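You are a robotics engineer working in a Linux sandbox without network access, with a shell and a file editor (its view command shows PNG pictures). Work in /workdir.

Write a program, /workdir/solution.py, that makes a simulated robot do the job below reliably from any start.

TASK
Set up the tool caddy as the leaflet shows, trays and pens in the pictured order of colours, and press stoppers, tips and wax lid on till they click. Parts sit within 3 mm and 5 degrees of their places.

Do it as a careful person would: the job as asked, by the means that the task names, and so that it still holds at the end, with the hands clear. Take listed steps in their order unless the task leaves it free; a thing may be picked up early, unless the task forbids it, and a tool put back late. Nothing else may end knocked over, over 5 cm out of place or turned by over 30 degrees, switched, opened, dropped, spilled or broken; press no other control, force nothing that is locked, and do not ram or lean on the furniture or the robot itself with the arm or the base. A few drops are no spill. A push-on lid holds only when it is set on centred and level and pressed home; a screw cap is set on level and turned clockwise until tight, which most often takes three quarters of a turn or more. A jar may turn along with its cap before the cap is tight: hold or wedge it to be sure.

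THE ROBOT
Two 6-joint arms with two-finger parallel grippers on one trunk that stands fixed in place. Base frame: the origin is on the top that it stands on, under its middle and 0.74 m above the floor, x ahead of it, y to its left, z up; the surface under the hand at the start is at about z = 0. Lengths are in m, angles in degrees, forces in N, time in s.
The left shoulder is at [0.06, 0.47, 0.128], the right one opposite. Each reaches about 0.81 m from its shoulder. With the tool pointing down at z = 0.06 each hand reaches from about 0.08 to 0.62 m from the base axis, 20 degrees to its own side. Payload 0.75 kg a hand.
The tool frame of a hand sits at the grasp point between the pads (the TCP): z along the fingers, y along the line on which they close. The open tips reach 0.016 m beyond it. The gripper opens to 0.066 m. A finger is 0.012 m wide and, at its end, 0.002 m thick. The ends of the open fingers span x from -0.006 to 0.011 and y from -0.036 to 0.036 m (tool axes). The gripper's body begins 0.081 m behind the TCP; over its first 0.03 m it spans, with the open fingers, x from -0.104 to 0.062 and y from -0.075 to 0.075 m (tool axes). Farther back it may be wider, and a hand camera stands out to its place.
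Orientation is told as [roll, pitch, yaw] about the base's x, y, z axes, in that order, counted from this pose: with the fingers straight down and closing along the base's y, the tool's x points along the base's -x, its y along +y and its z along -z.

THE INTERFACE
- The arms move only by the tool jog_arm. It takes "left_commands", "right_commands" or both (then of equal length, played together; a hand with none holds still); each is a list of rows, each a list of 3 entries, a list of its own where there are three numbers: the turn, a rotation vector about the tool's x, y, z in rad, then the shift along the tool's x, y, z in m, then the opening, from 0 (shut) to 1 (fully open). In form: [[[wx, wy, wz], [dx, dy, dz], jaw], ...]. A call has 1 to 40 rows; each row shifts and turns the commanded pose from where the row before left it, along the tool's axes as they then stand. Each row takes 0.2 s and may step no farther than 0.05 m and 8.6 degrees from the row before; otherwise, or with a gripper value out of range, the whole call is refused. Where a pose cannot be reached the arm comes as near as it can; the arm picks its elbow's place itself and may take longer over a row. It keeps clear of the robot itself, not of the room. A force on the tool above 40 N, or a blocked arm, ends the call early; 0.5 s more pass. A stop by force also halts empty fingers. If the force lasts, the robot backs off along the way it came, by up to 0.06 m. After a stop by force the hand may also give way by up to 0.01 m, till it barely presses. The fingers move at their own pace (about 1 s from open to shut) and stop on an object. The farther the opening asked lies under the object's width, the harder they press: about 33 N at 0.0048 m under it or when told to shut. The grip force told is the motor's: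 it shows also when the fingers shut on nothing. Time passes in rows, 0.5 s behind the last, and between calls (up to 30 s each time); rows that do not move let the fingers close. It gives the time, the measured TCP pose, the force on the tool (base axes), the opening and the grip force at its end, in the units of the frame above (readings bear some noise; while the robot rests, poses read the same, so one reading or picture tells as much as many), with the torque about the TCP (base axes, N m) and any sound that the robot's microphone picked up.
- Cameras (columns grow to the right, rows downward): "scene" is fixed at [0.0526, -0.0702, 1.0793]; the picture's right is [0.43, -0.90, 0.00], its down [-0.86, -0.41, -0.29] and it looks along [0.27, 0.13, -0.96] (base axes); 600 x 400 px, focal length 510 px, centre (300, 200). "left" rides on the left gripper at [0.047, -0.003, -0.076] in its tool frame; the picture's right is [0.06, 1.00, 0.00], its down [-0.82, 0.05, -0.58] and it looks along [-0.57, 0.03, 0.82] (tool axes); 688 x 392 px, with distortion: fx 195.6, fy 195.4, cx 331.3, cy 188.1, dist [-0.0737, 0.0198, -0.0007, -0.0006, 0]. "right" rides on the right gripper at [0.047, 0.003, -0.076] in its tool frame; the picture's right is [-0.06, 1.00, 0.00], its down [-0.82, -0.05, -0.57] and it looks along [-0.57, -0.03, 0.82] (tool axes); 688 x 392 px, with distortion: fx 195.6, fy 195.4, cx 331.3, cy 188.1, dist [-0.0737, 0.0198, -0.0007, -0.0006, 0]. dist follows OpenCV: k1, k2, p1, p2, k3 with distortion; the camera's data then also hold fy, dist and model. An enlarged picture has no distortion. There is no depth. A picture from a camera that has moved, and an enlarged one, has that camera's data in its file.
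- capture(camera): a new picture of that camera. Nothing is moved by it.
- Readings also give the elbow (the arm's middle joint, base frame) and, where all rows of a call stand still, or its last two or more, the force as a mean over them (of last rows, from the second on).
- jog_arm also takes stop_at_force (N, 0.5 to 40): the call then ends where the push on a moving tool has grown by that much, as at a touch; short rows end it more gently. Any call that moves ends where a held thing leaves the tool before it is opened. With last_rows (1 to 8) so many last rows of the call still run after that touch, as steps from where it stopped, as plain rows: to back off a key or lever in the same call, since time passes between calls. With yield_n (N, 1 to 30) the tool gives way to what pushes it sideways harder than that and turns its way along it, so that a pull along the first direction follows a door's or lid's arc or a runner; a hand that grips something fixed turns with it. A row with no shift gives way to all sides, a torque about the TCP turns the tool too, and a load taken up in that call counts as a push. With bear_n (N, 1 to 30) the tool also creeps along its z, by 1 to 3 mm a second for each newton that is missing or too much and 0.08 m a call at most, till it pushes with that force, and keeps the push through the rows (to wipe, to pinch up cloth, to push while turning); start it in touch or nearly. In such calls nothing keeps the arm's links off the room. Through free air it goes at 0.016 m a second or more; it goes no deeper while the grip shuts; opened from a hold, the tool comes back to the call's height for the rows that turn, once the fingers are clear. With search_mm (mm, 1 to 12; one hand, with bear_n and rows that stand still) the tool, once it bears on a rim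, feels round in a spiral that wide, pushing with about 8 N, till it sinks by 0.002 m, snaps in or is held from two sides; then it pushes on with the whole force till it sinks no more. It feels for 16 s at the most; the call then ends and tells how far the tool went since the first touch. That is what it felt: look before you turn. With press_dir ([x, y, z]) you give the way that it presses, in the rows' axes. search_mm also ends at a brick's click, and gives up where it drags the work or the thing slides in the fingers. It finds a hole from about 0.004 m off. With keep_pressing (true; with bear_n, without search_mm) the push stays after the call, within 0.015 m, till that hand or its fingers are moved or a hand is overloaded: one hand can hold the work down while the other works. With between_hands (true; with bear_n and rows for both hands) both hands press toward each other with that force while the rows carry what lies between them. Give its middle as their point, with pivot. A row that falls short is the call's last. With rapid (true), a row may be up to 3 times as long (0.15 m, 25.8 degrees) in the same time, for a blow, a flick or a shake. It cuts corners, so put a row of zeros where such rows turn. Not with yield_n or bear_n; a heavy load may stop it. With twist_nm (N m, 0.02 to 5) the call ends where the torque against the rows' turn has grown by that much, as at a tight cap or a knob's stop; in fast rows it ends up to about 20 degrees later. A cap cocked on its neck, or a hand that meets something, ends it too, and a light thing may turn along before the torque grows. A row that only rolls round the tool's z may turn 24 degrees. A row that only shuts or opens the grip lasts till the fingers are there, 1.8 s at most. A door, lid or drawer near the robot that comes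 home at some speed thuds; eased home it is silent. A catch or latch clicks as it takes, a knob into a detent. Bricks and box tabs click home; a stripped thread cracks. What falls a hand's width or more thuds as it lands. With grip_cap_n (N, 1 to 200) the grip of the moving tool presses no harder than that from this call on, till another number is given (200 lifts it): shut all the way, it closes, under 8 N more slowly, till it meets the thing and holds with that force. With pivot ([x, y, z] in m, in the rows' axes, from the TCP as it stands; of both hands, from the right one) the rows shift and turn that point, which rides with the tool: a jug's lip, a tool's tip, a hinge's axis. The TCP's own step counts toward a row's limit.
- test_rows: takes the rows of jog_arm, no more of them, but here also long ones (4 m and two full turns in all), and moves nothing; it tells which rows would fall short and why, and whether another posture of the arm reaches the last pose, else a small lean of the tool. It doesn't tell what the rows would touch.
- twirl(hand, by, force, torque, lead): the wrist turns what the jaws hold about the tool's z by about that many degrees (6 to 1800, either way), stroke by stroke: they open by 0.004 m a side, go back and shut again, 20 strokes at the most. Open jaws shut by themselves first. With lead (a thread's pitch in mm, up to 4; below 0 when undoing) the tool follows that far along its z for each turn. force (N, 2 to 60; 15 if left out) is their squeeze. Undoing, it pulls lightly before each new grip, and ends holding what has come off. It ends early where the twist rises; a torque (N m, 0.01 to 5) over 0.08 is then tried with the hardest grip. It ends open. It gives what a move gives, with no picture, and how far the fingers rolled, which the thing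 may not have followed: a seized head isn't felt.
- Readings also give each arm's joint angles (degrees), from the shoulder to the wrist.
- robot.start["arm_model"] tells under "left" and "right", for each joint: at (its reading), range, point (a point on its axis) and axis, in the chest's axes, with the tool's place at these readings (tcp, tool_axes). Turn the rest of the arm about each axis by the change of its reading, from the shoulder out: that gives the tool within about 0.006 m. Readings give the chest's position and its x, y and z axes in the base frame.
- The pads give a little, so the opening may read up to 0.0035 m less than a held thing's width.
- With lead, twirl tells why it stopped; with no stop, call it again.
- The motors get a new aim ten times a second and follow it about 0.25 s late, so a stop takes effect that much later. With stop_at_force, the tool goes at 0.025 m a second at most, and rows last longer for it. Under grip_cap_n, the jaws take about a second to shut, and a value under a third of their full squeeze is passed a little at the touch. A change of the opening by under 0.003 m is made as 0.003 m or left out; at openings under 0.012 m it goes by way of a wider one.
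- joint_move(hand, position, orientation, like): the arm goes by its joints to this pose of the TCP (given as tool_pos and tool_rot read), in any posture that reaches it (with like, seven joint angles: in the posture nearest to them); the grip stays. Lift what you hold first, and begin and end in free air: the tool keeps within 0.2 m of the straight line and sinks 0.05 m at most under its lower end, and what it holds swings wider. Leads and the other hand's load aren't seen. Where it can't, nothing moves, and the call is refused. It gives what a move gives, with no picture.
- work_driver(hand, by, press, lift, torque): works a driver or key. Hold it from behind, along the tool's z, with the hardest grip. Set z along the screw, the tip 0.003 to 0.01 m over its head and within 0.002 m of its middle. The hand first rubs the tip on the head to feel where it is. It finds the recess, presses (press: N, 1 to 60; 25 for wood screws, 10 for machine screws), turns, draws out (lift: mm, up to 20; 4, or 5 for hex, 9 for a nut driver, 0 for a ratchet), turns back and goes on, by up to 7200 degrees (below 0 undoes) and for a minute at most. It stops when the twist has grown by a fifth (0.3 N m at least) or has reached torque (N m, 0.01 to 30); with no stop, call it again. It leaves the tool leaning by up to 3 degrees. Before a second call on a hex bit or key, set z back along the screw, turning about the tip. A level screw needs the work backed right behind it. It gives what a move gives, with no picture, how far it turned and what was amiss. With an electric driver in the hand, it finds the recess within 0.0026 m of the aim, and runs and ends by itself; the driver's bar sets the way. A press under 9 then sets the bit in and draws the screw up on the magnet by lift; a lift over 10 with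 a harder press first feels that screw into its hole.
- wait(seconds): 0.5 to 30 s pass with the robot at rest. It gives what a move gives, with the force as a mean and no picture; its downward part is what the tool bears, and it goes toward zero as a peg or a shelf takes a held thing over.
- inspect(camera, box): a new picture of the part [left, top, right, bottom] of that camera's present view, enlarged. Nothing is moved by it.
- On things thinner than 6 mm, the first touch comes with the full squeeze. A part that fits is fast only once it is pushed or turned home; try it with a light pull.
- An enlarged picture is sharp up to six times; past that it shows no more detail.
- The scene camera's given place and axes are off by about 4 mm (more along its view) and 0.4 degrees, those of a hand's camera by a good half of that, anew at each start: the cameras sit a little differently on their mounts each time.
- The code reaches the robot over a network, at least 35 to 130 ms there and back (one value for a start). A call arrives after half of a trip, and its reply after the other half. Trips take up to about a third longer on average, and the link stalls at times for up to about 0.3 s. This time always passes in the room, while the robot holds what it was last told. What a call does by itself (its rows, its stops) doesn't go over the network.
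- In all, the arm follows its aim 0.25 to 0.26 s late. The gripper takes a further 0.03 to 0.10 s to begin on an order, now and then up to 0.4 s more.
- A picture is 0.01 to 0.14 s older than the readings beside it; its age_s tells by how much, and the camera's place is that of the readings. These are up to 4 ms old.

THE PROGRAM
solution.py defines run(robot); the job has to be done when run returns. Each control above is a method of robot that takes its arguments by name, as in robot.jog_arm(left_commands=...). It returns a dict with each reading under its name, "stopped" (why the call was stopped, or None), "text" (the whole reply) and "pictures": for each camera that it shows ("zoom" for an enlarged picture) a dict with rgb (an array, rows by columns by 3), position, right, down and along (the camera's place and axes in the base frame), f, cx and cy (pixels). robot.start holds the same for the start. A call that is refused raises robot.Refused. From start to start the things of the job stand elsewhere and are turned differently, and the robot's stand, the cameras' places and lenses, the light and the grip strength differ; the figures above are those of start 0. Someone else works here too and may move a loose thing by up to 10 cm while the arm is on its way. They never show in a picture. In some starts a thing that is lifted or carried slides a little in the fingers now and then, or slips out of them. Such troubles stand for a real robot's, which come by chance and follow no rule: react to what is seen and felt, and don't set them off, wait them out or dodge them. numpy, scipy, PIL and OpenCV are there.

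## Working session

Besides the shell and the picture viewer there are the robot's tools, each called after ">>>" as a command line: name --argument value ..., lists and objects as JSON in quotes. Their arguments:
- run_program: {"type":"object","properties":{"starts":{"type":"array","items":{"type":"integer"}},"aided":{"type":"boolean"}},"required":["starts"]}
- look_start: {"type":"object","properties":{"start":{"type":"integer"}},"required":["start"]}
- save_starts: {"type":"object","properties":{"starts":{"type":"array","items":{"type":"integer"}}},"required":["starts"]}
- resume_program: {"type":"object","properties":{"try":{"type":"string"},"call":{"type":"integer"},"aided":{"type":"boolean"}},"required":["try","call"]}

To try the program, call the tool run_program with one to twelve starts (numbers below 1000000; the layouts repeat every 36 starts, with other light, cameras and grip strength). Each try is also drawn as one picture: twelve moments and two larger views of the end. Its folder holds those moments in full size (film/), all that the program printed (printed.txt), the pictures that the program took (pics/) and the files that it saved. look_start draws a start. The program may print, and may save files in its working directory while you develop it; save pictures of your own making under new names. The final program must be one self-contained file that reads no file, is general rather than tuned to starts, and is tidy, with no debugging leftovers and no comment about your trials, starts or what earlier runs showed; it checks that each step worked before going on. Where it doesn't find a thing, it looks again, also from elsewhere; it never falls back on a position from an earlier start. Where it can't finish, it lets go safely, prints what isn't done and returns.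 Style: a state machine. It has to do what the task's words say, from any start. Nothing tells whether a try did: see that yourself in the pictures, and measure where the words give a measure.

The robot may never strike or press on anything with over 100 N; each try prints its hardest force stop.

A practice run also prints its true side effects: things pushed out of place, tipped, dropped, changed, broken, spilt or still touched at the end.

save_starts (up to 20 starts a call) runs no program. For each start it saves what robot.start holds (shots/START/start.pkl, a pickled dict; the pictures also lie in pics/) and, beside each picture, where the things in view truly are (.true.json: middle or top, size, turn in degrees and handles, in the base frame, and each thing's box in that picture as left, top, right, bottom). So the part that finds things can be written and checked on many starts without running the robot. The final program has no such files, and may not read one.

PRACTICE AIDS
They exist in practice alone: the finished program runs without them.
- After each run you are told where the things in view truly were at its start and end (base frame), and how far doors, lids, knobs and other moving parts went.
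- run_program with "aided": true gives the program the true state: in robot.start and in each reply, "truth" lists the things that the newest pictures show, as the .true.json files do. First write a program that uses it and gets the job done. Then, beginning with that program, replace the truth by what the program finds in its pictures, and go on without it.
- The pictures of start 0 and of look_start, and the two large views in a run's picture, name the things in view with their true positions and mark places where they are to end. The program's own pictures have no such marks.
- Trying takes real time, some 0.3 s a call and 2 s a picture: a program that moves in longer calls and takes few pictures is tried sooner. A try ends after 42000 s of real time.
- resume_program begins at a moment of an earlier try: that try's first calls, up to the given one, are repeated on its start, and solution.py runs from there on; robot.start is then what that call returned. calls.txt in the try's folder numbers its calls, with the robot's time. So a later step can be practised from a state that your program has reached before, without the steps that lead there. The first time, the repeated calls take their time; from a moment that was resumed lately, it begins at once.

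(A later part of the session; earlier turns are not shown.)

```bash
cd /workdir && cat src/world.py src/plan.py
```

```text
from sight import *

# ------------------------------------------------------ the room and routes

FIRST_MARGIN, TRAVEL_MARGIN = 0.045, 0.018
CLUTTER_HEIGHT = 0.12
MAP_LOW, MAP_HIGH, MAP_CELL = np.array([-0.1, -0.85]), np.array([0.85, 0.95]), 0.004


def block(T, low, high):
    """An obstacle: the pose of a box's middle and half its size."""
    return T @ pose(None, np.add(low, high) / 2), np.subtract(high, low) / 2


def block_corners(box):
    return apply(box[0], box_points(-box[1], box[1], 10.0))


def beam(a, b, radius):
    along = unit(b - a)
    side = unit(np.cross(along, [0.01, 0.02, 1]))
    return block(pose(np.c_[along, side, np.cross(along, side)], a), [-radius] * 3,
                 [np.linalg.norm(b - a) + radius, radius, radius])


def distances(P, boxes):
    """The distance from each point to the nearest box; inside one, it is below zero."""
    frames, halves = np.array([b[0] for b in boxes]), np.array([b[1] for b in boxes])
    beyond = np.abs((P - frames[:, None, :3, 3]) @ frames[:, :3, :3]) - halves[:, None]
    return (np.linalg.norm(np.maximum(beyond, 0), axis=2) + np.minimum(beyond.max(2), 0)).min(0)


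HAND_BODY = np.vstack([box_points(low, high, 0.02) for low, high in HAND_BOXES])


def hand_points(opening):
    """Points over the hand in its own frame, and the room that each one needs."""
    heights = np.array([15.3, 9, 2, -8, -20, -32, -45, -62]) * MM
    fingers = np.stack([finger_corners(opening, side, heights).reshape(2, -1, 3) for side in (-1, 1)], 1)
    fingers = np.vstack([(fingers[0] + s * (fingers[1] - fingers[0])).reshape(-1, 3) for s in (0, 1 / 3, 2 / 3, 1)])
    return np.vstack([fingers, HAND_BODY]), np.r_[0.0008 + 0.07 * (0.0153 - fingers[:, 2]), np.full(len(HAND_BODY), 0.008)]


class World:
    """What is known of the table, and routes for the arms that keep clear of it."""

    def __init__(self, arms):
        self.arms, self.things = arms, []
        self.caddy = self.leaflet = self.clutter = None
        self.pen_rest = {}
        self.margin = FIRST_MARGIN
        self.random = np.random.default_rng(0)
        self.hands = {}

    def fixtures(self):
        boxes = [block(pose(rz(turn * RAD)), [-0.051, -0.021, 0], [0.051, 0.021, 0.033]) for turn in (0, 45, 90, 135)]
        boxes += [block(np.eye(4), [-0.034, -0.034, 0], [0.034, 0.034, 0.095]),
                  block(np.eye(4), [-0.022, -0.022, 0], [0.022, 0.022, 1.2])]
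        for arm in self.arms:
            foot = arm.chain.shoulder * [1, 1, 0]
            boxes += [block(pose(rz(turn * RAD), foot), [-0.1, -0.042, 0], [0.1, 0.042, 0.015]) for turn in (0, 45, 90, 135)]
            boxes.append(block(pose(None, foot), [-0.06, -0.06, 0], [0.06, 0.06, 0.17]))
        if self.leaflet is not None:
            boxes.append(block(self.leaflet, [-0.216, -0.006, -0.17], [0.216, 0.303, 0.006]))
        return boxes

    def arm_blocks(self, arm):
        """The boxes round an arm where it is parked."""
        _, points, tool = arm.chain.frames(arm.parking)
        return ([beam(points[1], points[2], 0.05), beam(points[2], points[3], 0.045),
                 block(tool, [-0.03, -0.06, -0.08], [0.03, 0.06, 0.016])] + [block(tool, *b) for b in HAND_BOXES])

    def caddy_blocks(self):
        if self.caddy is None:
            return []
        return [block(self.caddy, [-0.132, -0.083, 0], [0.132, 0.083, 0.018]),
                block(self.caddy, [-0.132, 0.03, 0], [0.054, 0.083, 0.034])]

    def obstacles(self, arm, skip=()):
        """The boxes that an arm has to keep clear of."""
        boxes = self.fixtures() + self.caddy_blocks() + sum(self.pen_rest.values(), [])
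        boxes += [b for other in self.arms if other is not arm for b in self.arm_blocks(other)]
        return boxes + [t.block(t.T) for t in self.things if t.T is not None and t not in skip and t is not arm.thing]

    def free(self, P, boxes):
        """The distance from each point to the table, the boxes and whatever else stands about."""
        low, high = P.min(0) - 0.1, P.max(0) + 0.1
        spans = [(T[:3, 3], np.abs(T[:3, :3]) @ half) for T, half in boxes]
        near = [b for b, (middle, span) in zip(boxes, spans) if (middle + span > low).all() and (middle - span < high).all()]
        room = np.minimum(P[:, 2], distances(P, near) if near else 0.1)
        if self.clutter is None:
            return room
        beside = sample(self.clutter, (P[:, :2] - MAP_LOW) / MAP_CELL)
        return np.minimum(room, np.hypot(beside, np.maximum(P[:, 2] - CLUTTER_HEIGHT, 0)))

    def room(self, arm, q, boxes, opening, load=None):
        """How much more room than it needs the arm has at q; load is the points of what it holds."""
        key = round(opening, 3)
        if key not in self.hands:
            self.hands[key] = hand_points(key)
        P, need = self.hands[key]
        _, joints, T = arm.chain.frames(q + arm.zeros)
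        forearm = apply(arm.stand, joints[3] + np.linspace(0, 0.8, 8)[:, None] * (joints[2] - joints[3]))
        if load is not None:
            P, need = np.vstack([P, load]), np.r_[need, np.full(len(load), 0.002)]
        P, need = np.vstack([apply(arm.stand @ T, P), forearm]), np.r_[need, np.full(len(forearm), 0.05)]
        return float((self.free(P, boxes) - need).min())

    def route(self, arm, goal, opening):
        """Joint readings that take the arm to the goal with room to spare, or None."""
        boxes = self.obstacles(arm)
        load = apply(arm.hold, arm.thing.kind.skin) if arm.thing else None
        room = lambda q: self.room(arm, q, boxes, opening, load)

        def way_out(q):
            T, best = arm.tool(q), (room(q), [q])
            for way in (Z, unit(Z - T[:3, 2]), -T[:3, 2], unit(Z + unit((arm.chain.shoulder - T[:3, 3]) * [1, 1, 0]))):
                path, least = [q], min(room(q), 0) - 0.002
                while best[0] < self.margin and len(path) < 16:
                    step = arm.solve(shifted(T, way * 0.012 * len(path)), 0)
                    if step is None or np.abs(step - path[-1]).max() > 0.4 or room(step) < least:
                        break
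                    path = path + [step]
                    best = max(best, (room(step) - 0.0002 * len(path), path), key=lambda b: b[0])
            return best

        (first, up), (last, down) = way_out(arm.q), way_out(goal)
        margin = min(self.margin, first, last) - 0.003

        def clear(a, b):
            count = int(np.abs(b - a) @ [0.6, 0.6, 0.45, 0.2, 0.25, 0.12] / 0.025) + 2
            return all(room(a + (b - a) * k / count) >= margin for k in self.random.permutation(np.arange(1, count)))

        a, b = up[-1], down[-1]
        for vias in self.detours(arm, a, b):
            stops = [a] + vias + [b]
            if all(room(q) >= margin for q in vias) and all(clear(p, q) for p, q in zip(stops, stops[1:])):
                corners = [q for via in vias for q in (via, via)]
                return up[1:] + [a] * (len(up) > 1) + corners + [b] * (len(down) > 1) + down[::-1]
        return None

    def reach(self, arm, goal, opening=None):
        """Takes an arm to a posture, after the other one has been parked; tells whether there was a way."""
        path = None if goal is None else self.route(arm, goal, max(arm.width, opening or 0))
        if path is not None:
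            for other in self.arms:
                if other is not arm:
                    self.park(other)
            arm.follow(path + [goal], opening)
        return path is not None

    def travel(self, arm, tool, opening=None):
        """Takes an arm to a pose of its tool."""
        if not self.reach(arm, arm.solve(tool, 0), opening):
            trace("no way", arm.name, arm.q / RAD, tool[:3, 3] * 1000, arm.solve(tool, 0) is not None)
            raise Setback("there is no free way")

    def lowest(self, arm):
        """The tool's pose straight below its present one at which the part in the hand is about to touch."""
        boxes, load, tool = self.obstacles(arm), apply(arm.hold, arm.thing.kind.skin), arm.tool()
        while (q := arm.solve(shifted(tool, -0.002 * Z), 0)) is not None and self.room(arm, q, boxes, arm.width, load) > -0.002:
            tool = shifted(tool, -0.002 * Z)
        return tool

    def park(self, arm):
        if np.abs(arm.q - arm.parking).max() > 5 * RAD:
            self.travel(arm, arm.tool(arm.parking))

    def detours(self, arm, a, b):
        """Lists of stops between two postures, the shortest first."""
        yield []
        raised = lambda q, by: arm.solve(shifted(arm.tool(q), by))
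        options = []
        for height in (0.03, 0.06, 0.1, 0.15, 0.22):
            for back in (0, 0.07, 0.14):
                by = np.array([-back, 0, height])
                options += [[raised(a + (b - a) * s, by)] for s in (0.5, 0.25, 0.75)]
                options += [[raised(a, by)], [raised(b, by)], [raised(a, by), raised(b, by)]]
        for _ in range(150):
            stops = a + (b - a) * np.sort(self.random.random((2, 1)), 0) + self.random.normal([0, -0.3, 0, 0, 0, 0], 0.35, (2, 6))
            options.append([arm.solve(arm.tool(q)) for q in stops])
        length = lambda vias: np.linalg.norm(np.diff([a] + vias + [b], axis=0) * [3, 3, 3, 1, 1, 1], axis=1).sum()
        hubs = [arm.parking] + [arm.solve(pose(TOOL_DOWN, [0.3, arm.chain.shoulder[1] * s, 0.3])) for s in (0.6, 0.2)]
        for hub in (hub for hub in hubs if hub is not None):
            options += [[hub], [np.r_[hub[:3], a[3:]], np.r_[hub[:3], b[3:]]]]
        yield from sorted((vias for vias in options if all(q is not None for q in vias)), key=length)

    def in_sight(self, eye, points, boxes):
        """Whether no box stands between the eye and the points."""
        lines = points + np.linspace(0.012, 0.4, 50)[:, None, None] * (eye - points) / np.linalg.norm(eye - points, axis=1, keepdims=True)
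        lines = lines[np.linalg.norm(lines - points, axis=2) < np.linalg.norm(eye - points, axis=1)]
        return distances(lines, boxes).min() > 0.001

    def vantages(self, arm, target, distance, tilts, skip=(), lowest=0.0):
        """Postures from which the camera sees a target, with the direction from the target to the camera."""
        boxes, found = self.obstacles(arm), []
        screens = self.obstacles(arm, skip)
        for tilt in tilts:
            for bearing in range(0, 360, 30) if tilt else [0]:
                way = rz(bearing * RAD) @ ry(tilt * RAD) @ Z
                eye = target + distance * way
                if self.in_sight(eye, target[None], screens):
                    poses = [arm.aimed(eye, target, rz(roll * RAD) @ X) for roll in range(10, 360, 30)]
                    found += [(arm.solve(T), way) for T in poses if T[2, 3] > lowest]
        found = [(q, way) for q, way in found if q is not None]
        return found, lambda q: self.room(arm, q, boxes, FULL_OPENING) > self.margin + 0.003

    def screen(self, view, skip=(), caddy=True):
        """The pixels of a view that the robot, the leaflet, the caddy and the known parts cover."""
        boxes = self.fixtures() + (self.caddy_blocks() if caddy else [])
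        boxes += [b for arm in self.arms if arm is not view.arm for b in self.arm_blocks(arm)]
        _, joints, _ = view.arm.chain.frames(view.q)
        bodies = [block_corners(b) for b in boxes + [beam(joints[1], joints[2], 0.045)]]
        bodies += [apply(t.T, t.kind.hull) for t in self.things if t.T is not None and t not in skip]
        return cover(view, bodies, 2) | finger_mask(view)

    def put(self, thing, T):
        """Notes where a part lies, and the piece of the rest under a pen that lies on it."""
        thing.T = T
        if thing.kind is PEN and abs(T[2, 2]) < 0.1 and abs(T[2, 3] - PEN_REST_FLOOR - 0.007) < 0.003:
            foot = pose(rz(heading(T[:3, 2])), T[:3, 3] * [1, 1, 0])
            self.pen_rest[thing] = [block(foot, [x0, -0.03, 0], [x1, 0.03, z]) for x0, x1, z in PEN_REST]

    def put_caddy(self, T):
        """Notes where the caddy stands, with what is seated on it."""
        for thing in self.things:
            if thing.seated:
                thing.T = T @ inv(self.caddy) @ thing.T
        self.caddy = T

    def place_of(self, thing):
        """The pose that a part is to have."""
        host = thing.host
        return (self.caddy if not host else host.T if host.seated else self.place_of(host)) @ thing.seat

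    def bodies(self, skip=()):
        """The shapes and poses of the caddy and what is seated on it."""
        return [(CADDY.shape, self.caddy)] + [(t.kind.shape, t.T) for t in self.things if t.seated and t not in skip]

    def assembly(self):
        """The same in the caddy's own frame."""
        return [(shape, inv(self.caddy) @ T) for shape, T in self.bodies()]

    def map_clutter(self, views, caddies):
        """Notes where coloured things stand that aren't the job's; the caddy may have had any of these poses."""
        shape = tuple(((MAP_HIGH - MAP_LOW) / MAP_CELL).astype(int)[::-1])
        own = [block_corners(b) for b in sum(self.pen_rest.values(), [])] + [apply(T, CADDY.corners) for T in caddies]
        masks = [cv2.dilate(self.screen(v) | cover(v, own), np.ones((19, 19), np.uint8)) for v in views]
        image, seen = flatten(views, pose(None, np.r_[MAP_LOW, 0]), shape, MAP_CELL, masks)
        _, saturation, value = hsv(image)
        there = (seen & (saturation > 0.33) & (value > 0.2)).astype(np.uint8)
        there = cv2.morphologyEx(there, cv2.MORPH_OPEN, np.ones((3, 3), np.uint8))
        self.clutter = cv2.distanceTransform(1 - there, cv2.DIST_L2, 5) * MAP_CELL
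from world import *

# -------------------------------------------------------- choosing a grasp

HOVER = 0.035
SPARES = (0.016, 0.009)
LET_GO = 0.007


class Grasp:
    """An arm's hold on a part: the tool's pose in the part's frame, and how the open hand comes to it."""

    def __init__(self, arm, G, width, cost):
        self.arm, self.G, self.width, self.cost = arm, G, width, cost
        self.spare = self.way = None


def grasps(kind, T, arms):
    """The ways to take hold of a part that rests at T, closing on a level line."""
    R, foot = T[:3, :3], apply(T, kind.hull)[:, 2].min()
    upright = abs(R[2, 2]) > 0.7
    for axis, point, width, cost in kind.grips:
        if axis is not None:
            lines = [R @ axis, -R @ axis]
        elif upright:
            lines = [R @ rz(a * RAD) @ X for a in range(0, 360, 20)]
        else:
            lines = [unit(np.cross(R[:, 2], Z)), unit(np.cross(Z, R[:, 2]))]
        for y in (y for y in lines if abs(y[2]) < 0.4):
            for tilt in np.arange(-45, 46, 15) if len(lines) > 2 else np.arange(-60, 61, 7.5):
                z = rot(y * tilt * RAD) @ unit(y * y[2] - Z)
                x = np.cross(y, z)
                end = apply(T, point) + 0.0015 * z
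                end += Z * max(0, foot + kind.lowest - end[2] + 0.005 * abs(x[2]))
                G = inv(T) @ pose(np.c_[x, y, z], end) @ pose(None, -FINGER_END)
                yield from (Grasp(arm, G, width, cost) for arm in arms)


def entry(kind, seat, G):
    """The poses by which a part that is held at G goes into its seat.

    What has no chamfer dips in with one edge first, slides up to the pocket's wall and is then levelled.
    """
    if kind not in (TRAY, POT):
        return [shifted(seat, h * seat[:3, 2]) for h in (kind.sink + 0.002, kind.sink - 0.002, 0.003)]
    ahead = Y if kind is TRAY else unit(np.cross(G[:3, 1], Z))
    ahead = -ahead if kind is POT and ahead @ G[:3, 2] < 0 else ahead
    edge, axis = ahead * kind.half[1], np.cross(Z, ahead)
    steps = ([(8, -4, 8.5), (8, -4, 2.5), (7, 0, 1.5), (3.5, 0.6, 0.5), (0, 0.3, 0)] if kind is TRAY else
             [(15, -4, 8.5), (15, -4, 3.5), (13, -0.3, 2.5), (0, 0, 0.5)])
    return [seat @ pose(rot(axis * tilt * RAD), edge + (on * ahead + up * Z) * MM) @ pose(None, -edge)
            for tilt, on, up in steps]


def strain(arm, tool):
    """The cost of working at a tool pose; infinite out of reach."""
    q = arm.solve(tool) if tool[2, 2] < -0.45 else None
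    if q is None:
        return math.inf
    near_limit = np.array([55 * RAD - q[2], 30 * RAD - q[4], 15 * RAD - arm.chain.margin(q), abs(q[3]) - 100 * RAD])
    return math.acos(min(1, -tool[2, 2])) ** 2 + 5 * (np.maximum(near_limit, 0) ** 2).sum()


def cheapest(options, count=None):
    """The options (cost first) that are possible at all, cheapest first."""
    return sorted((o for o in options if o[0] < math.inf), key=lambda o: o[0])[:count]


class Planner:
    """Picks the arm, the grasp and where the part goes next: its seat, or a better spot on the table."""

    NOTHING = (math.inf, None, None)

    def __init__(self, world, thing):
        self.world, self.thing, self.kind = world, thing, thing.kind
        self.seat = world.place_of(thing)
        self.before = [t for t in world.things[:world.things.index(thing)] if t.open]
        self.now = {arm: world.obstacles(arm, [thing]) for arm in world.arms}
        self.later = {arm: world.obstacles(arm, [thing] + self.before) + [t.block(world.place_of(t)) for t in self.before]
                      for arm in world.arms}

    def clear(self, grasp, poses, spare, boxes, least=0.0):
        """Whether the hand can go through the poses of the part with its fingers that much apart."""
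        arm = grasp.arm
        path = [arm.solve(T @ grasp.G) for T in poses]
        return (all(q is not None for q in path) and np.abs(np.diff(path, axis=0)).max() < 0.5
                and all(self.world.room(arm, q, boxes[arm], grasp.width + spare) >= least for q in path))

    def approach(self, grasp, T, spare, boxes):
        """The step from the part at T to where the hand sets out for it: upward, else along the fingers."""
        for way in (HOVER * Z, -HOVER * (T @ grasp.G)[:3, 2], HOVER / 2 * Z):
            if self.clear(grasp, [shifted(T, way * s) for s in (0, 0.5, 1)], spare, boxes):
                return way
        return None

    def enters(self, grasp, T):
        """Whether the hand can take the part into its seat at T, let go and leave."""
        poses, rise = entry(self.kind, T, grasp.G), self.kind.sink + 0.03
        return (self.clear(grasp, [shifted(T, Z * h) for h in (0, rise / 2, rise)], LET_GO, self.later)
                and self.clear(grasp, [shifted(poses[0], 0.01 * Z)] + poses, 0.0, self.later, -0.001))

    def reachable(self):
        T = self.thing.T
        return cheapest((g.cost + strain(g.arm, T @ g.G), g) for g in grasps(self.kind, T, self.world.arms))

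    def walled_in(self):
        """Whether the parts that go on the caddy before this one will leave no room to take it."""
        return all(self.approach(g, self.thing.T, SPARES[0] + 0.006, self.later) is None for _, g in self.reachable())

    def picks(self):
        """The grasps that work on the part where it lies, cheapest first."""
        found = []
        for cost, grasp in self.reachable():
            for k, grasp.spare in enumerate(SPARES):
                grasp.way = self.approach(grasp, self.thing.T, grasp.spare, self.now)
                if grasp.way is not None:
                    found.append((cost + 0.3 * k + 0.2 * (grasp.way[2] < HOVER), grasp))
                    break
        return cheapest(found)

    def seatings(self, grasp):
        """The part's poses in its seat that this grasp can reach, cheapest first, each with its cost."""
        if abs(grasp.G[2, 1]) > 0.5:
            return []
        return cheapest((strain(grasp.arm, T @ grasp.G) + 0.4 * max(0, -(T @ grasp.G)[2, 0]), T)
                        for T in self.kind.alike(self.seat))

    def seating(self, grasp):
        return next((o for o in self.seatings(grasp) if self.enters(grasp, o[1])), None)

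    def direct(self, picks):
        """The cheapest grasp that takes the part to its seat: cost, grasp and the part's pose there."""
        best = self.NOTHING
        for cost, grasp in picks:
            if cost > best[0]:
                break
            options = self.seatings(grasp)
            found = options and cost + options[0][0] < best[0] and self.seating(grasp)
            if found and cost + found[0] < best[0]:
                best = cost + found[0], grasp, found[1]
        return best

    def spots(self, R, count):
        """Poses on free parts of the table, turned at random about the upright."""
        world = self.world
        places = level(world.random.uniform([0.12, -0.4], [0.52, 0.5], (8 * count, 2)), 0)
        boxes = sum(self.now.values(), [])
        room = np.minimum(distances(places, boxes), sample(world.clutter, (places[:, :2] - MAP_LOW) / MAP_CELL))
        places = places[room > np.linalg.norm(self.kind.half) + 0.025][:count]
        return [self.kind.resting(rz(world.random.uniform(0, 2 * math.pi)) @ R, p) for p in places]

    def ways_up(self, picks):
        """The orientations in which the part can be put down: as it is, or tipped about a closing line."""
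        R = self.kind.levelled(self.thing.T[:3, :3])
        found = [R]
        for turned in (R @ rot(g.G[:3, 1] * a * RAD) for _, g in picks for a in (-90, 90)):
            if len(found) < 5 and all(turned[2] @ other[2] < 0.7 for other in found) and self.kind.stands(turned):
                found.append(self.kind.levelled(turned))
        return found

    def by_table(self, picks, R):
        """The cheapest move to a spot where the part rests in orientation R and from which it can go to its seat."""
        finals = [(self.seating(g), g) for g in grasps(self.kind, pose(R), self.world.arms)]
        finals = cheapest(((found[0] + g.cost, g) for found, g in finals if found), 40)
        options = []
        for T in self.spots(R, 300) if finals else ():
            firsts, seconds = (cheapest(((cost + strain(g.arm, T @ g.G), g) for cost, g in leg), 3)
                               for leg in (picks[:40], finals))
            far = np.linalg.norm(T[:3, 3] - self.thing.T[:3, 3]) + np.linalg.norm(T[:3, 3] - self.seat[:3, 3])
            options += [(a + b + 0.5 * far + 0.7, first, second, T) for a, first in firsts for b, second in seconds]
        for cost, first, second, T in cheapest(options, 600):
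            if (self.approach(first, T, LET_GO, self.now) is not None
                    and self.approach(second, T, SPARES[0] + 0.014, self.later) is not None):
                return cost, first, T
        return self.NOTHING

    def nearer(self, picks, ways_up):
        """A move to an easy spot before the arm that leaves the part no less upright."""
        options = []
        for R in ways_up:
            for T in self.spots(R, 60):
                for cost, grasp in picks[:30]:
                    easy = grasp.arm.chain.shoulder * [0, 0.5, 0] + [0.27, 0, 0]
                    cost += strain(grasp.arm, T @ grasp.G) + 3 * np.linalg.norm(T[:3, 3] - easy) + 3 * max(0, -R[2, 2])
                    options.append((cost, grasp, T))
        return next((o for o in cheapest(options, 300) if self.approach(o[1], o[2], LET_GO, self.now) is not None),
                    self.NOTHING)

    def choose(self, picks, may_seat=True):
        """The grasp, the part's next pose, and whether that is its seat."""
        best = direct = self.direct(picks) if may_seat and not self.before else self.NOTHING
        ways_up = self.ways_up(picks)
        for R in ways_up:
            if best[0] > (2.2 if R is ways_up[0] else 10):
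                best = min(best, self.by_table(picks, R), key=lambda o: o[0])
        if best[1] is None:
            best = self.nearer(picks, ways_up)
        if best[1] is None:
            raise Setback("no grasp takes it to its place")
        return best[1], best[2], best is direct
```

```bash
cd /workdir && cat src/look.py
```

```text
from plan import *

# ------------------------------------------------------------ looking about

SWEEP = [(0.2, 0.06), (0.27, 0.25), (0.38, 0.43), (0.45, 0.61)]
FAIR_FIT, GOOD_FIT, GOOD_MERIT = 0.52, 0.62, 1.55


class Lookout:
    """Takes the hand cameras where they can see, and keeps the world up to date."""

    def __init__(self, world):
        self.world, self.arms = world, world.arms
        self.calibration = Calibration(self.arms)
        self.sweeps = 0

    def sweep(self):
        """Pictures of the whole table from high above; each sweep stands a little elsewhere."""
        views, aside = [], (0, 0.06, -0.06)[self.sweeps % 3]
        self.sweeps += 1
        for arm in self.arms:
            y = (0.33 if arm.name == "left" else -0.25) + aside
            for eye, target in SWEEP:
                q = arm.solve(arm.aimed([eye, y, 0.39], [target, y, 0], X))
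                if self.world.reach(arm, q, None if arm.thing else FULL_OPENING):
                    views += [arm.zoom([left, 0, left + 260, 148]) for left in (20, 214, 408)]
            if arm.grey is None:
                arm.grey = table_grey([v for v in views if v.arm is arm])
        return views

    def watch(self, target, distance, tilts, skip=(), facing=None, used=None, arms=None):
        """Takes a camera to where it sees the target, and gives that arm.

        It prefers a short way, a view against facing, and one unlike those in used, to which it is added.
        """
        options = []
        for arm in arms or [a for a in self.arms if a.thing] or self.arms:
            found, roomy = self.world.vantages(arm, target, distance, tilts, skip, 0.07)
            for q, way in found:
                cost = np.abs(q - arm.q) @ [0.4, 0.3, 0.3, 0.1, 0.1, 0.06] + 0.3 * strain(arm, arm.tool(q))
                cost += sum(max(0, way @ other - 0.9) * 20 for other in used or ())
                options.append((cost if facing is None else cost - 4 * way @ facing, arm, q, way, roomy))
        for _, arm, q, way, roomy in sorted(options, key=lambda o: o[0]):
            if roomy(q) and self.world.reach(arm, q):
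                if used is not None:
                    used.append(way)
                return arm
        raise Setback("no camera can get a view there")

    # The caddy

    def rough_caddies(self, views):
        """Where each arm's views of a sweep show the caddy, the surest first."""
        found = [caddy_guesses([v for v in views if v.arm is arm], (0.05, -0.5), (0.65, 0.6), 1)[0] for arm in self.arms]
        found = [T for score, T in sorted(found, key=lambda f: -f[0]) if score > 0.45]
        if not found:
            raise Setback("the caddy is not in sight")
        return found

    def calibrate(self, arm, distances, lowest, count):
        """Looks at the caddy from postures that differ as much as they can, and learns the arm's errors."""
        world, calibration = self.world, self.calibration
        options = []
        for distance in distances:
            found, roomy = world.vantages(arm, apply(world.caddy, [0, 0, 0.04]), distance, (0, 15, 30, 45), (), lowest)
            options += [q for q, _ in found]
        known = [q for a, q, *_ in calibration.sightings if a is arm]
        chosen = []
        while options and len(chosen) < count:
            apart = np.linalg.norm((np.array(options)[:, None] - (known + chosen or [arm.q])) * [2, 2, 1, 1, 1, 0.5], axis=2).min(1)
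            q = options.pop(int(np.argmax(apart)))
            if roomy(q):
                chosen.append(q)
        for q in sorted(chosen, key=lambda q: q[5] * (1 if arm.q[5] < 0 else -1)):
            if not world.reach(arm, q):
                continue
            view = arm.look(apply(world.caddy, CADDY.corners * [1.25, 1.35, 1]))
            mask = cover(view, [block_corners(b) for b in world.fixtures()[-1:]]) | finger_mask(view)
            fit = fit_caddy(view, CADDY.group, world.caddy, 0.02, mask) if calibration.places else Fit(world.caddy)
            if fit.score < 0.8:
                fit = max(fit, seek_caddy(view, CADDY.group, world.caddy, mask), key=lambda f: f.score)
            trace_fit("calibrate", view, fit, world.caddy)
            if fit.score > 0.75:
                if not calibration.places or calibration.moved(view, fit):
                    calibration.begin(fit.T)
                calibration.add(view, fit)
                world.caddy = calibration.caddy

    def calibrated(self, least):
        return all(sum(s[0] is arm for s in self.calibration.sightings) >= least for arm in self.arms)

    def caddy_in(self, view, doubt, others=()):
        """Takes the caddy's pose from a close view, as the arm's present posture has it; tells whether it is there."""
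        world = self.world
        level_pose = Calibration.standing(world.caddy)
        prior = spread([doubt, doubt, 0.0008], [0.25, 0.25, doubt * 500])
        fit = fit_pose([view], world.assembly(), level_pose, prior, doubt + 0.002, view.held + list(others), [finger_mask(view)])
        trace_fit("caddy", view, fit, world.caddy)
        if fit.score > GOOD_FIT:
            world.put_caddy(fit.T)
        return fit.score > GOOD_FIT

    def find_caddy(self):
        """Looks for the caddy round where it last stood."""
        world, used = self.world, []
        for distance in (0.34, 0.4, 0.28):
            arm = self.watch(apply(world.caddy, [0, 0, 0.04]), distance, (0, 15, 30), world.things, used=used)
            view = arm.look(world.caddy[:3, 3] + level(circle(0.24, count=8), 0))
            mask = finger_mask(view) | cover(view, [apply(T, shape.vertices) for shape, T in view.held], 4)
            fit = fit_caddy(view, world.assembly(), world.caddy, 0.012, mask)
            if fit.score < 0.8:
                fit = max(fit, seek_caddy(view, world.assembly(), world.caddy, mask), key=lambda f: f.score)
            trace_fit("find caddy", view, fit, world.caddy)
            if fit.score > GOOD_FIT:
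                world.put_caddy(Calibration.standing(fit.T))
                return
        raise Setback("the caddy is not in sight")

    # The leaflet

    def find_leaflet(self, views):
        for view in views:
            view.pose = view.arm.camera(view.q)
        T, score = find_leaflet([v for v in views if v.pose[0, 3] > 0.3])
        trace("leaflet", score, T[:3, 3] * 1000)
        if score < 0.4:
            raise Setback("the leaflet is not in sight")
        self.world.leaflet = T

    def read_orders(self):
        """The colours of the trays and of the pens as the leaflet shows them, from left to right."""
        leaflet, used = self.world.leaflet, []
        row = apply(leaflet, on_sheet([(40, 200), (385, 200), (385, 297), (40, 297)]))
        best = {TRAY: (None, 0.0), PEN: (None, 0.0)}
        for _ in range(5):
            arm = self.watch(row.mean(0), 0.3, (15, 30, 45, 60), facing=leaflet[:3, 2], used=used)
            view = arm.look(row)
            for kind, drawn in ((TRAY, TRAYS_DRAWN), (PEN, PENS_DRAWN)):
                best[kind] = max(best[kind], read_order(view, leaflet, kind, drawn), key=lambda o: o[1])
            trace("orders", view.number, *best.values())
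            if all(sure > 0.8 for _, sure in best.values()):
                break
        if any(sure < 0.2 for _, sure in best.values()):
            raise Setback("the leaflet's colours can't be read")
        return best[TRAY][0], best[PEN][0]

    # The parts

    def find_parts(self, views):
        """Notes where the views of a sweep show the parts that aren't seated."""
        world = self.world
        loose = [t for t in world.things if not t.seated]
        masks = [world.screen(v, loose) for v in views]
        for kind, colour in dict.fromkeys((t.kind, t.colour) for t in loose):
            things, found = [t for t in loose if (t.kind, t.colour) == (kind, colour)], []
            for rests in (kind.rests[:1], kind.rests):
                fits = [f for v, mask in zip(views, masks) if len(found) < len(things) for f in sightings(v, kind, colour, mask, rests)]
                for fit in sorted(fits, key=lambda f: -f.merit):
                    middle = apply(fit.T, kind.middle)
                    if fit.merit > GOOD_MERIT and on_table(middle) and all(np.linalg.norm(middle - m) > 0.025 for _, m in found):
                        found.append((fit, middle))
            trace("found", kind.name, colour, *[f"{f.merit:.2f}@{m[0]:.3f},{m[1]:.3f}" for f, m in found])
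            for thing, (fit, _) in zip(things, found + [(None, None)] * len(things)):
                world.put(thing, fit and fit.T)

    def examine(self, thing):
        """Takes close looks at a loose part till its pose is plain; if it has gone, wider ones round its place."""
        world, kind = self.world, thing.kind
        size, misses, used = np.linalg.norm(kind.half), 0, []
        for _ in range(6):
            distance, within = (0.3, 0.16) if misses else (0.15 + size, 0.02)
            middle = thing.middle
            arm = self.watch(middle + 0.012 * Z, distance, (0, 15, 30), [thing], used=used)
            view = arm.look(middle + level(circle(size + within, count=8), 0))
            fits = sightings(view, kind, thing.colour, world.screen(view, [thing]), kind.rests, middle, within)
            fit = max(fits, key=lambda f: f.merit, default=None)
            trace("examine", thing.name, view.number, *[f"{f.merit:.2f}/{f.lead:.2f}" for f in fits])
            if fit and fit.merit > GOOD_MERIT:
                trace_fit("examine " + thing.name, view, fit, thing.T)
                world.put(thing, fit.T)
                if not misses and fit.lead > 0.04 and fit.score > 0.7:
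                    return True
                misses = 0
            else:
                misses += 1
                if misses > 2:
                    break
        return False

    def lying(self, arm, thing):
        """Fits a part that lies under the open hand."""
        view = arm.look(thing.corners(0.008))
        fit = fit_resting(view, thing.kind, thing.T, 0.003, finger_mask(view), self.world.bodies([thing]), 0.0008)
        trace_fit("lying " + thing.name, view, fit, thing.T)
        return fit

    def held(self, arm, doubt=0.0003):
        """Measures the hold on a part, which is known to within doubt unless it has slid; tells whether it was seen."""
        kind = arm.thing.kind
        view = arm.look(apply(arm.tool() @ arm.hold, kind.corners + 0.004 * np.sign(kind.corners - kind.middle)))
        tool, pads = arm.tool(view.q), inv(arm.hold) @ pose(None, FINGER_END)
        fingers = [(finger_shapes(view.opening + 0.003), tool)]

        def fit_from(turned, shift, turn, slide=0.0):
            guess = tool @ arm.hold @ pads @ pose(ry(turned * RAD)) @ inv(pads)
            prior = spread([shift, min(shift, 0.001), shift], [min(turn, 2), turn, min(turn, 2)], pads)
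            return fit_pose([view], kind.group, guess, freed(prior, 4 * turn * (kind is TIP)),
                            min(0.003, 0.001 + shift), fingers, slide=slide)

        fit = fit_from(0, doubt, 1500 * doubt)
        trace_fit("held " + arm.thing.name, view, fit, tool @ arm.hold)
        for enough, turns, slides in ((0.85, (0, -12, 12, -25, 25), (0, 0.008)), (GOOD_FIT, range(-70, 71, 10), (0.006, 0.016))):
            if fit.score < enough:
                best = max((fit_from(turned, 0.004, 6, slide) for turned in turns for slide in slides), key=lambda f: f.score)
                if best.score > fit.score + 0.12:
                    fit = best
                    trace_fit("slid " + arm.thing.name, view, best, tool @ arm.hold)
        if fit.score > FAIR_FIT:
            arm.hold = inv(tool) @ fit.T
        return fit.score > FAIR_FIT

    def host_in(self, view, host):
        """Measures the part that a held part goes on."""
        prior = spread(0.0006, [1.5, 1.5, 0.1] if host.kind is PEN else 0.6)
        fit = fit_pose([view], host.kind.group, host.T, prior, 0.003, self.world.bodies([host]) + view.held, [finger_mask(view)])
        trace_fit("host " + host.name, view, fit, host.T)
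        if fit.score < FAIR_FIT:
            raise Setback(f"the {host.name} isn't as it should be")
        host.T = fit.T

    def seated_in(self, view, thing):
        """Fits a part at its place on the caddy."""
        prior = freed(spread([0.001, 0.001, 0.002], 2.5), 10 * (thing.kind is TIP))
        fits = [fit_pose([view], thing.kind.group, thing.T @ pose(rz(turn * RAD)), prior, 0.003, self.world.bodies([thing]), [finger_mask(view)])
                for turn in ((0, -15, 15) if thing.kind is TIP else (0,))]
        fit = max(fits, key=lambda f: f.score)
        trace_fit("seated " + thing.name, view, fit, thing.kind.nearest(self.world.place_of(thing), fit.T))
        return fit

    def in_place(self, thing):
        """The best fit of a part at its place, from up to three sides."""
        best, used = Fit(thing.T), []
        while len(used) < 3 and best.score < 0.8:
            arm = self.watch(thing.middle + 0.02 * Z, 0.16, (30, 45) if thing.kind is TIP else (45, 60), [thing], used=used)
            view = arm.look(thing.corners(0.025))
            before = self.world.caddy
            self.caddy_in(view, 0.002, [] if thing.seated else [(thing.kind.shape, thing.T)])
            change = self.world.caddy @ inv(before)
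            best.T, thing.T = change @ best.T, thing.T if thing.seated else change @ thing.T
            best = max(best, self.seated_in(view, thing), key=lambda f: f.score)
        return best

    def doubtful(self):
        """The seated parts that two views of the whole caddy don't bear out."""
        world, used = self.world, []
        left = [t for t in world.things if t.seated]
        for _ in range(2):
            arm = self.watch(apply(world.caddy, [0, 0, 0.06]), 0.28, (30, 45), world.things, facing=-world.caddy[:3, 1], used=used)
            view = arm.look(np.vstack([apply(world.caddy, CADDY.corners)] + [t.corners() for t in left]))
            if not self.caddy_in(view, 0.003):
                self.find_caddy()
                continue
            fits = [(t, self.seated_in(view, t)) for t in left]
            left = [t for t, fit in fits if fit.score < 0.7 or gap(fit.T, t.T)[0] > 0.003]
            if not left:
                break
        return left


def on_table(point):
    return -0.03 < point[0] < 0.75 and abs(point[1]) < 0.65
```

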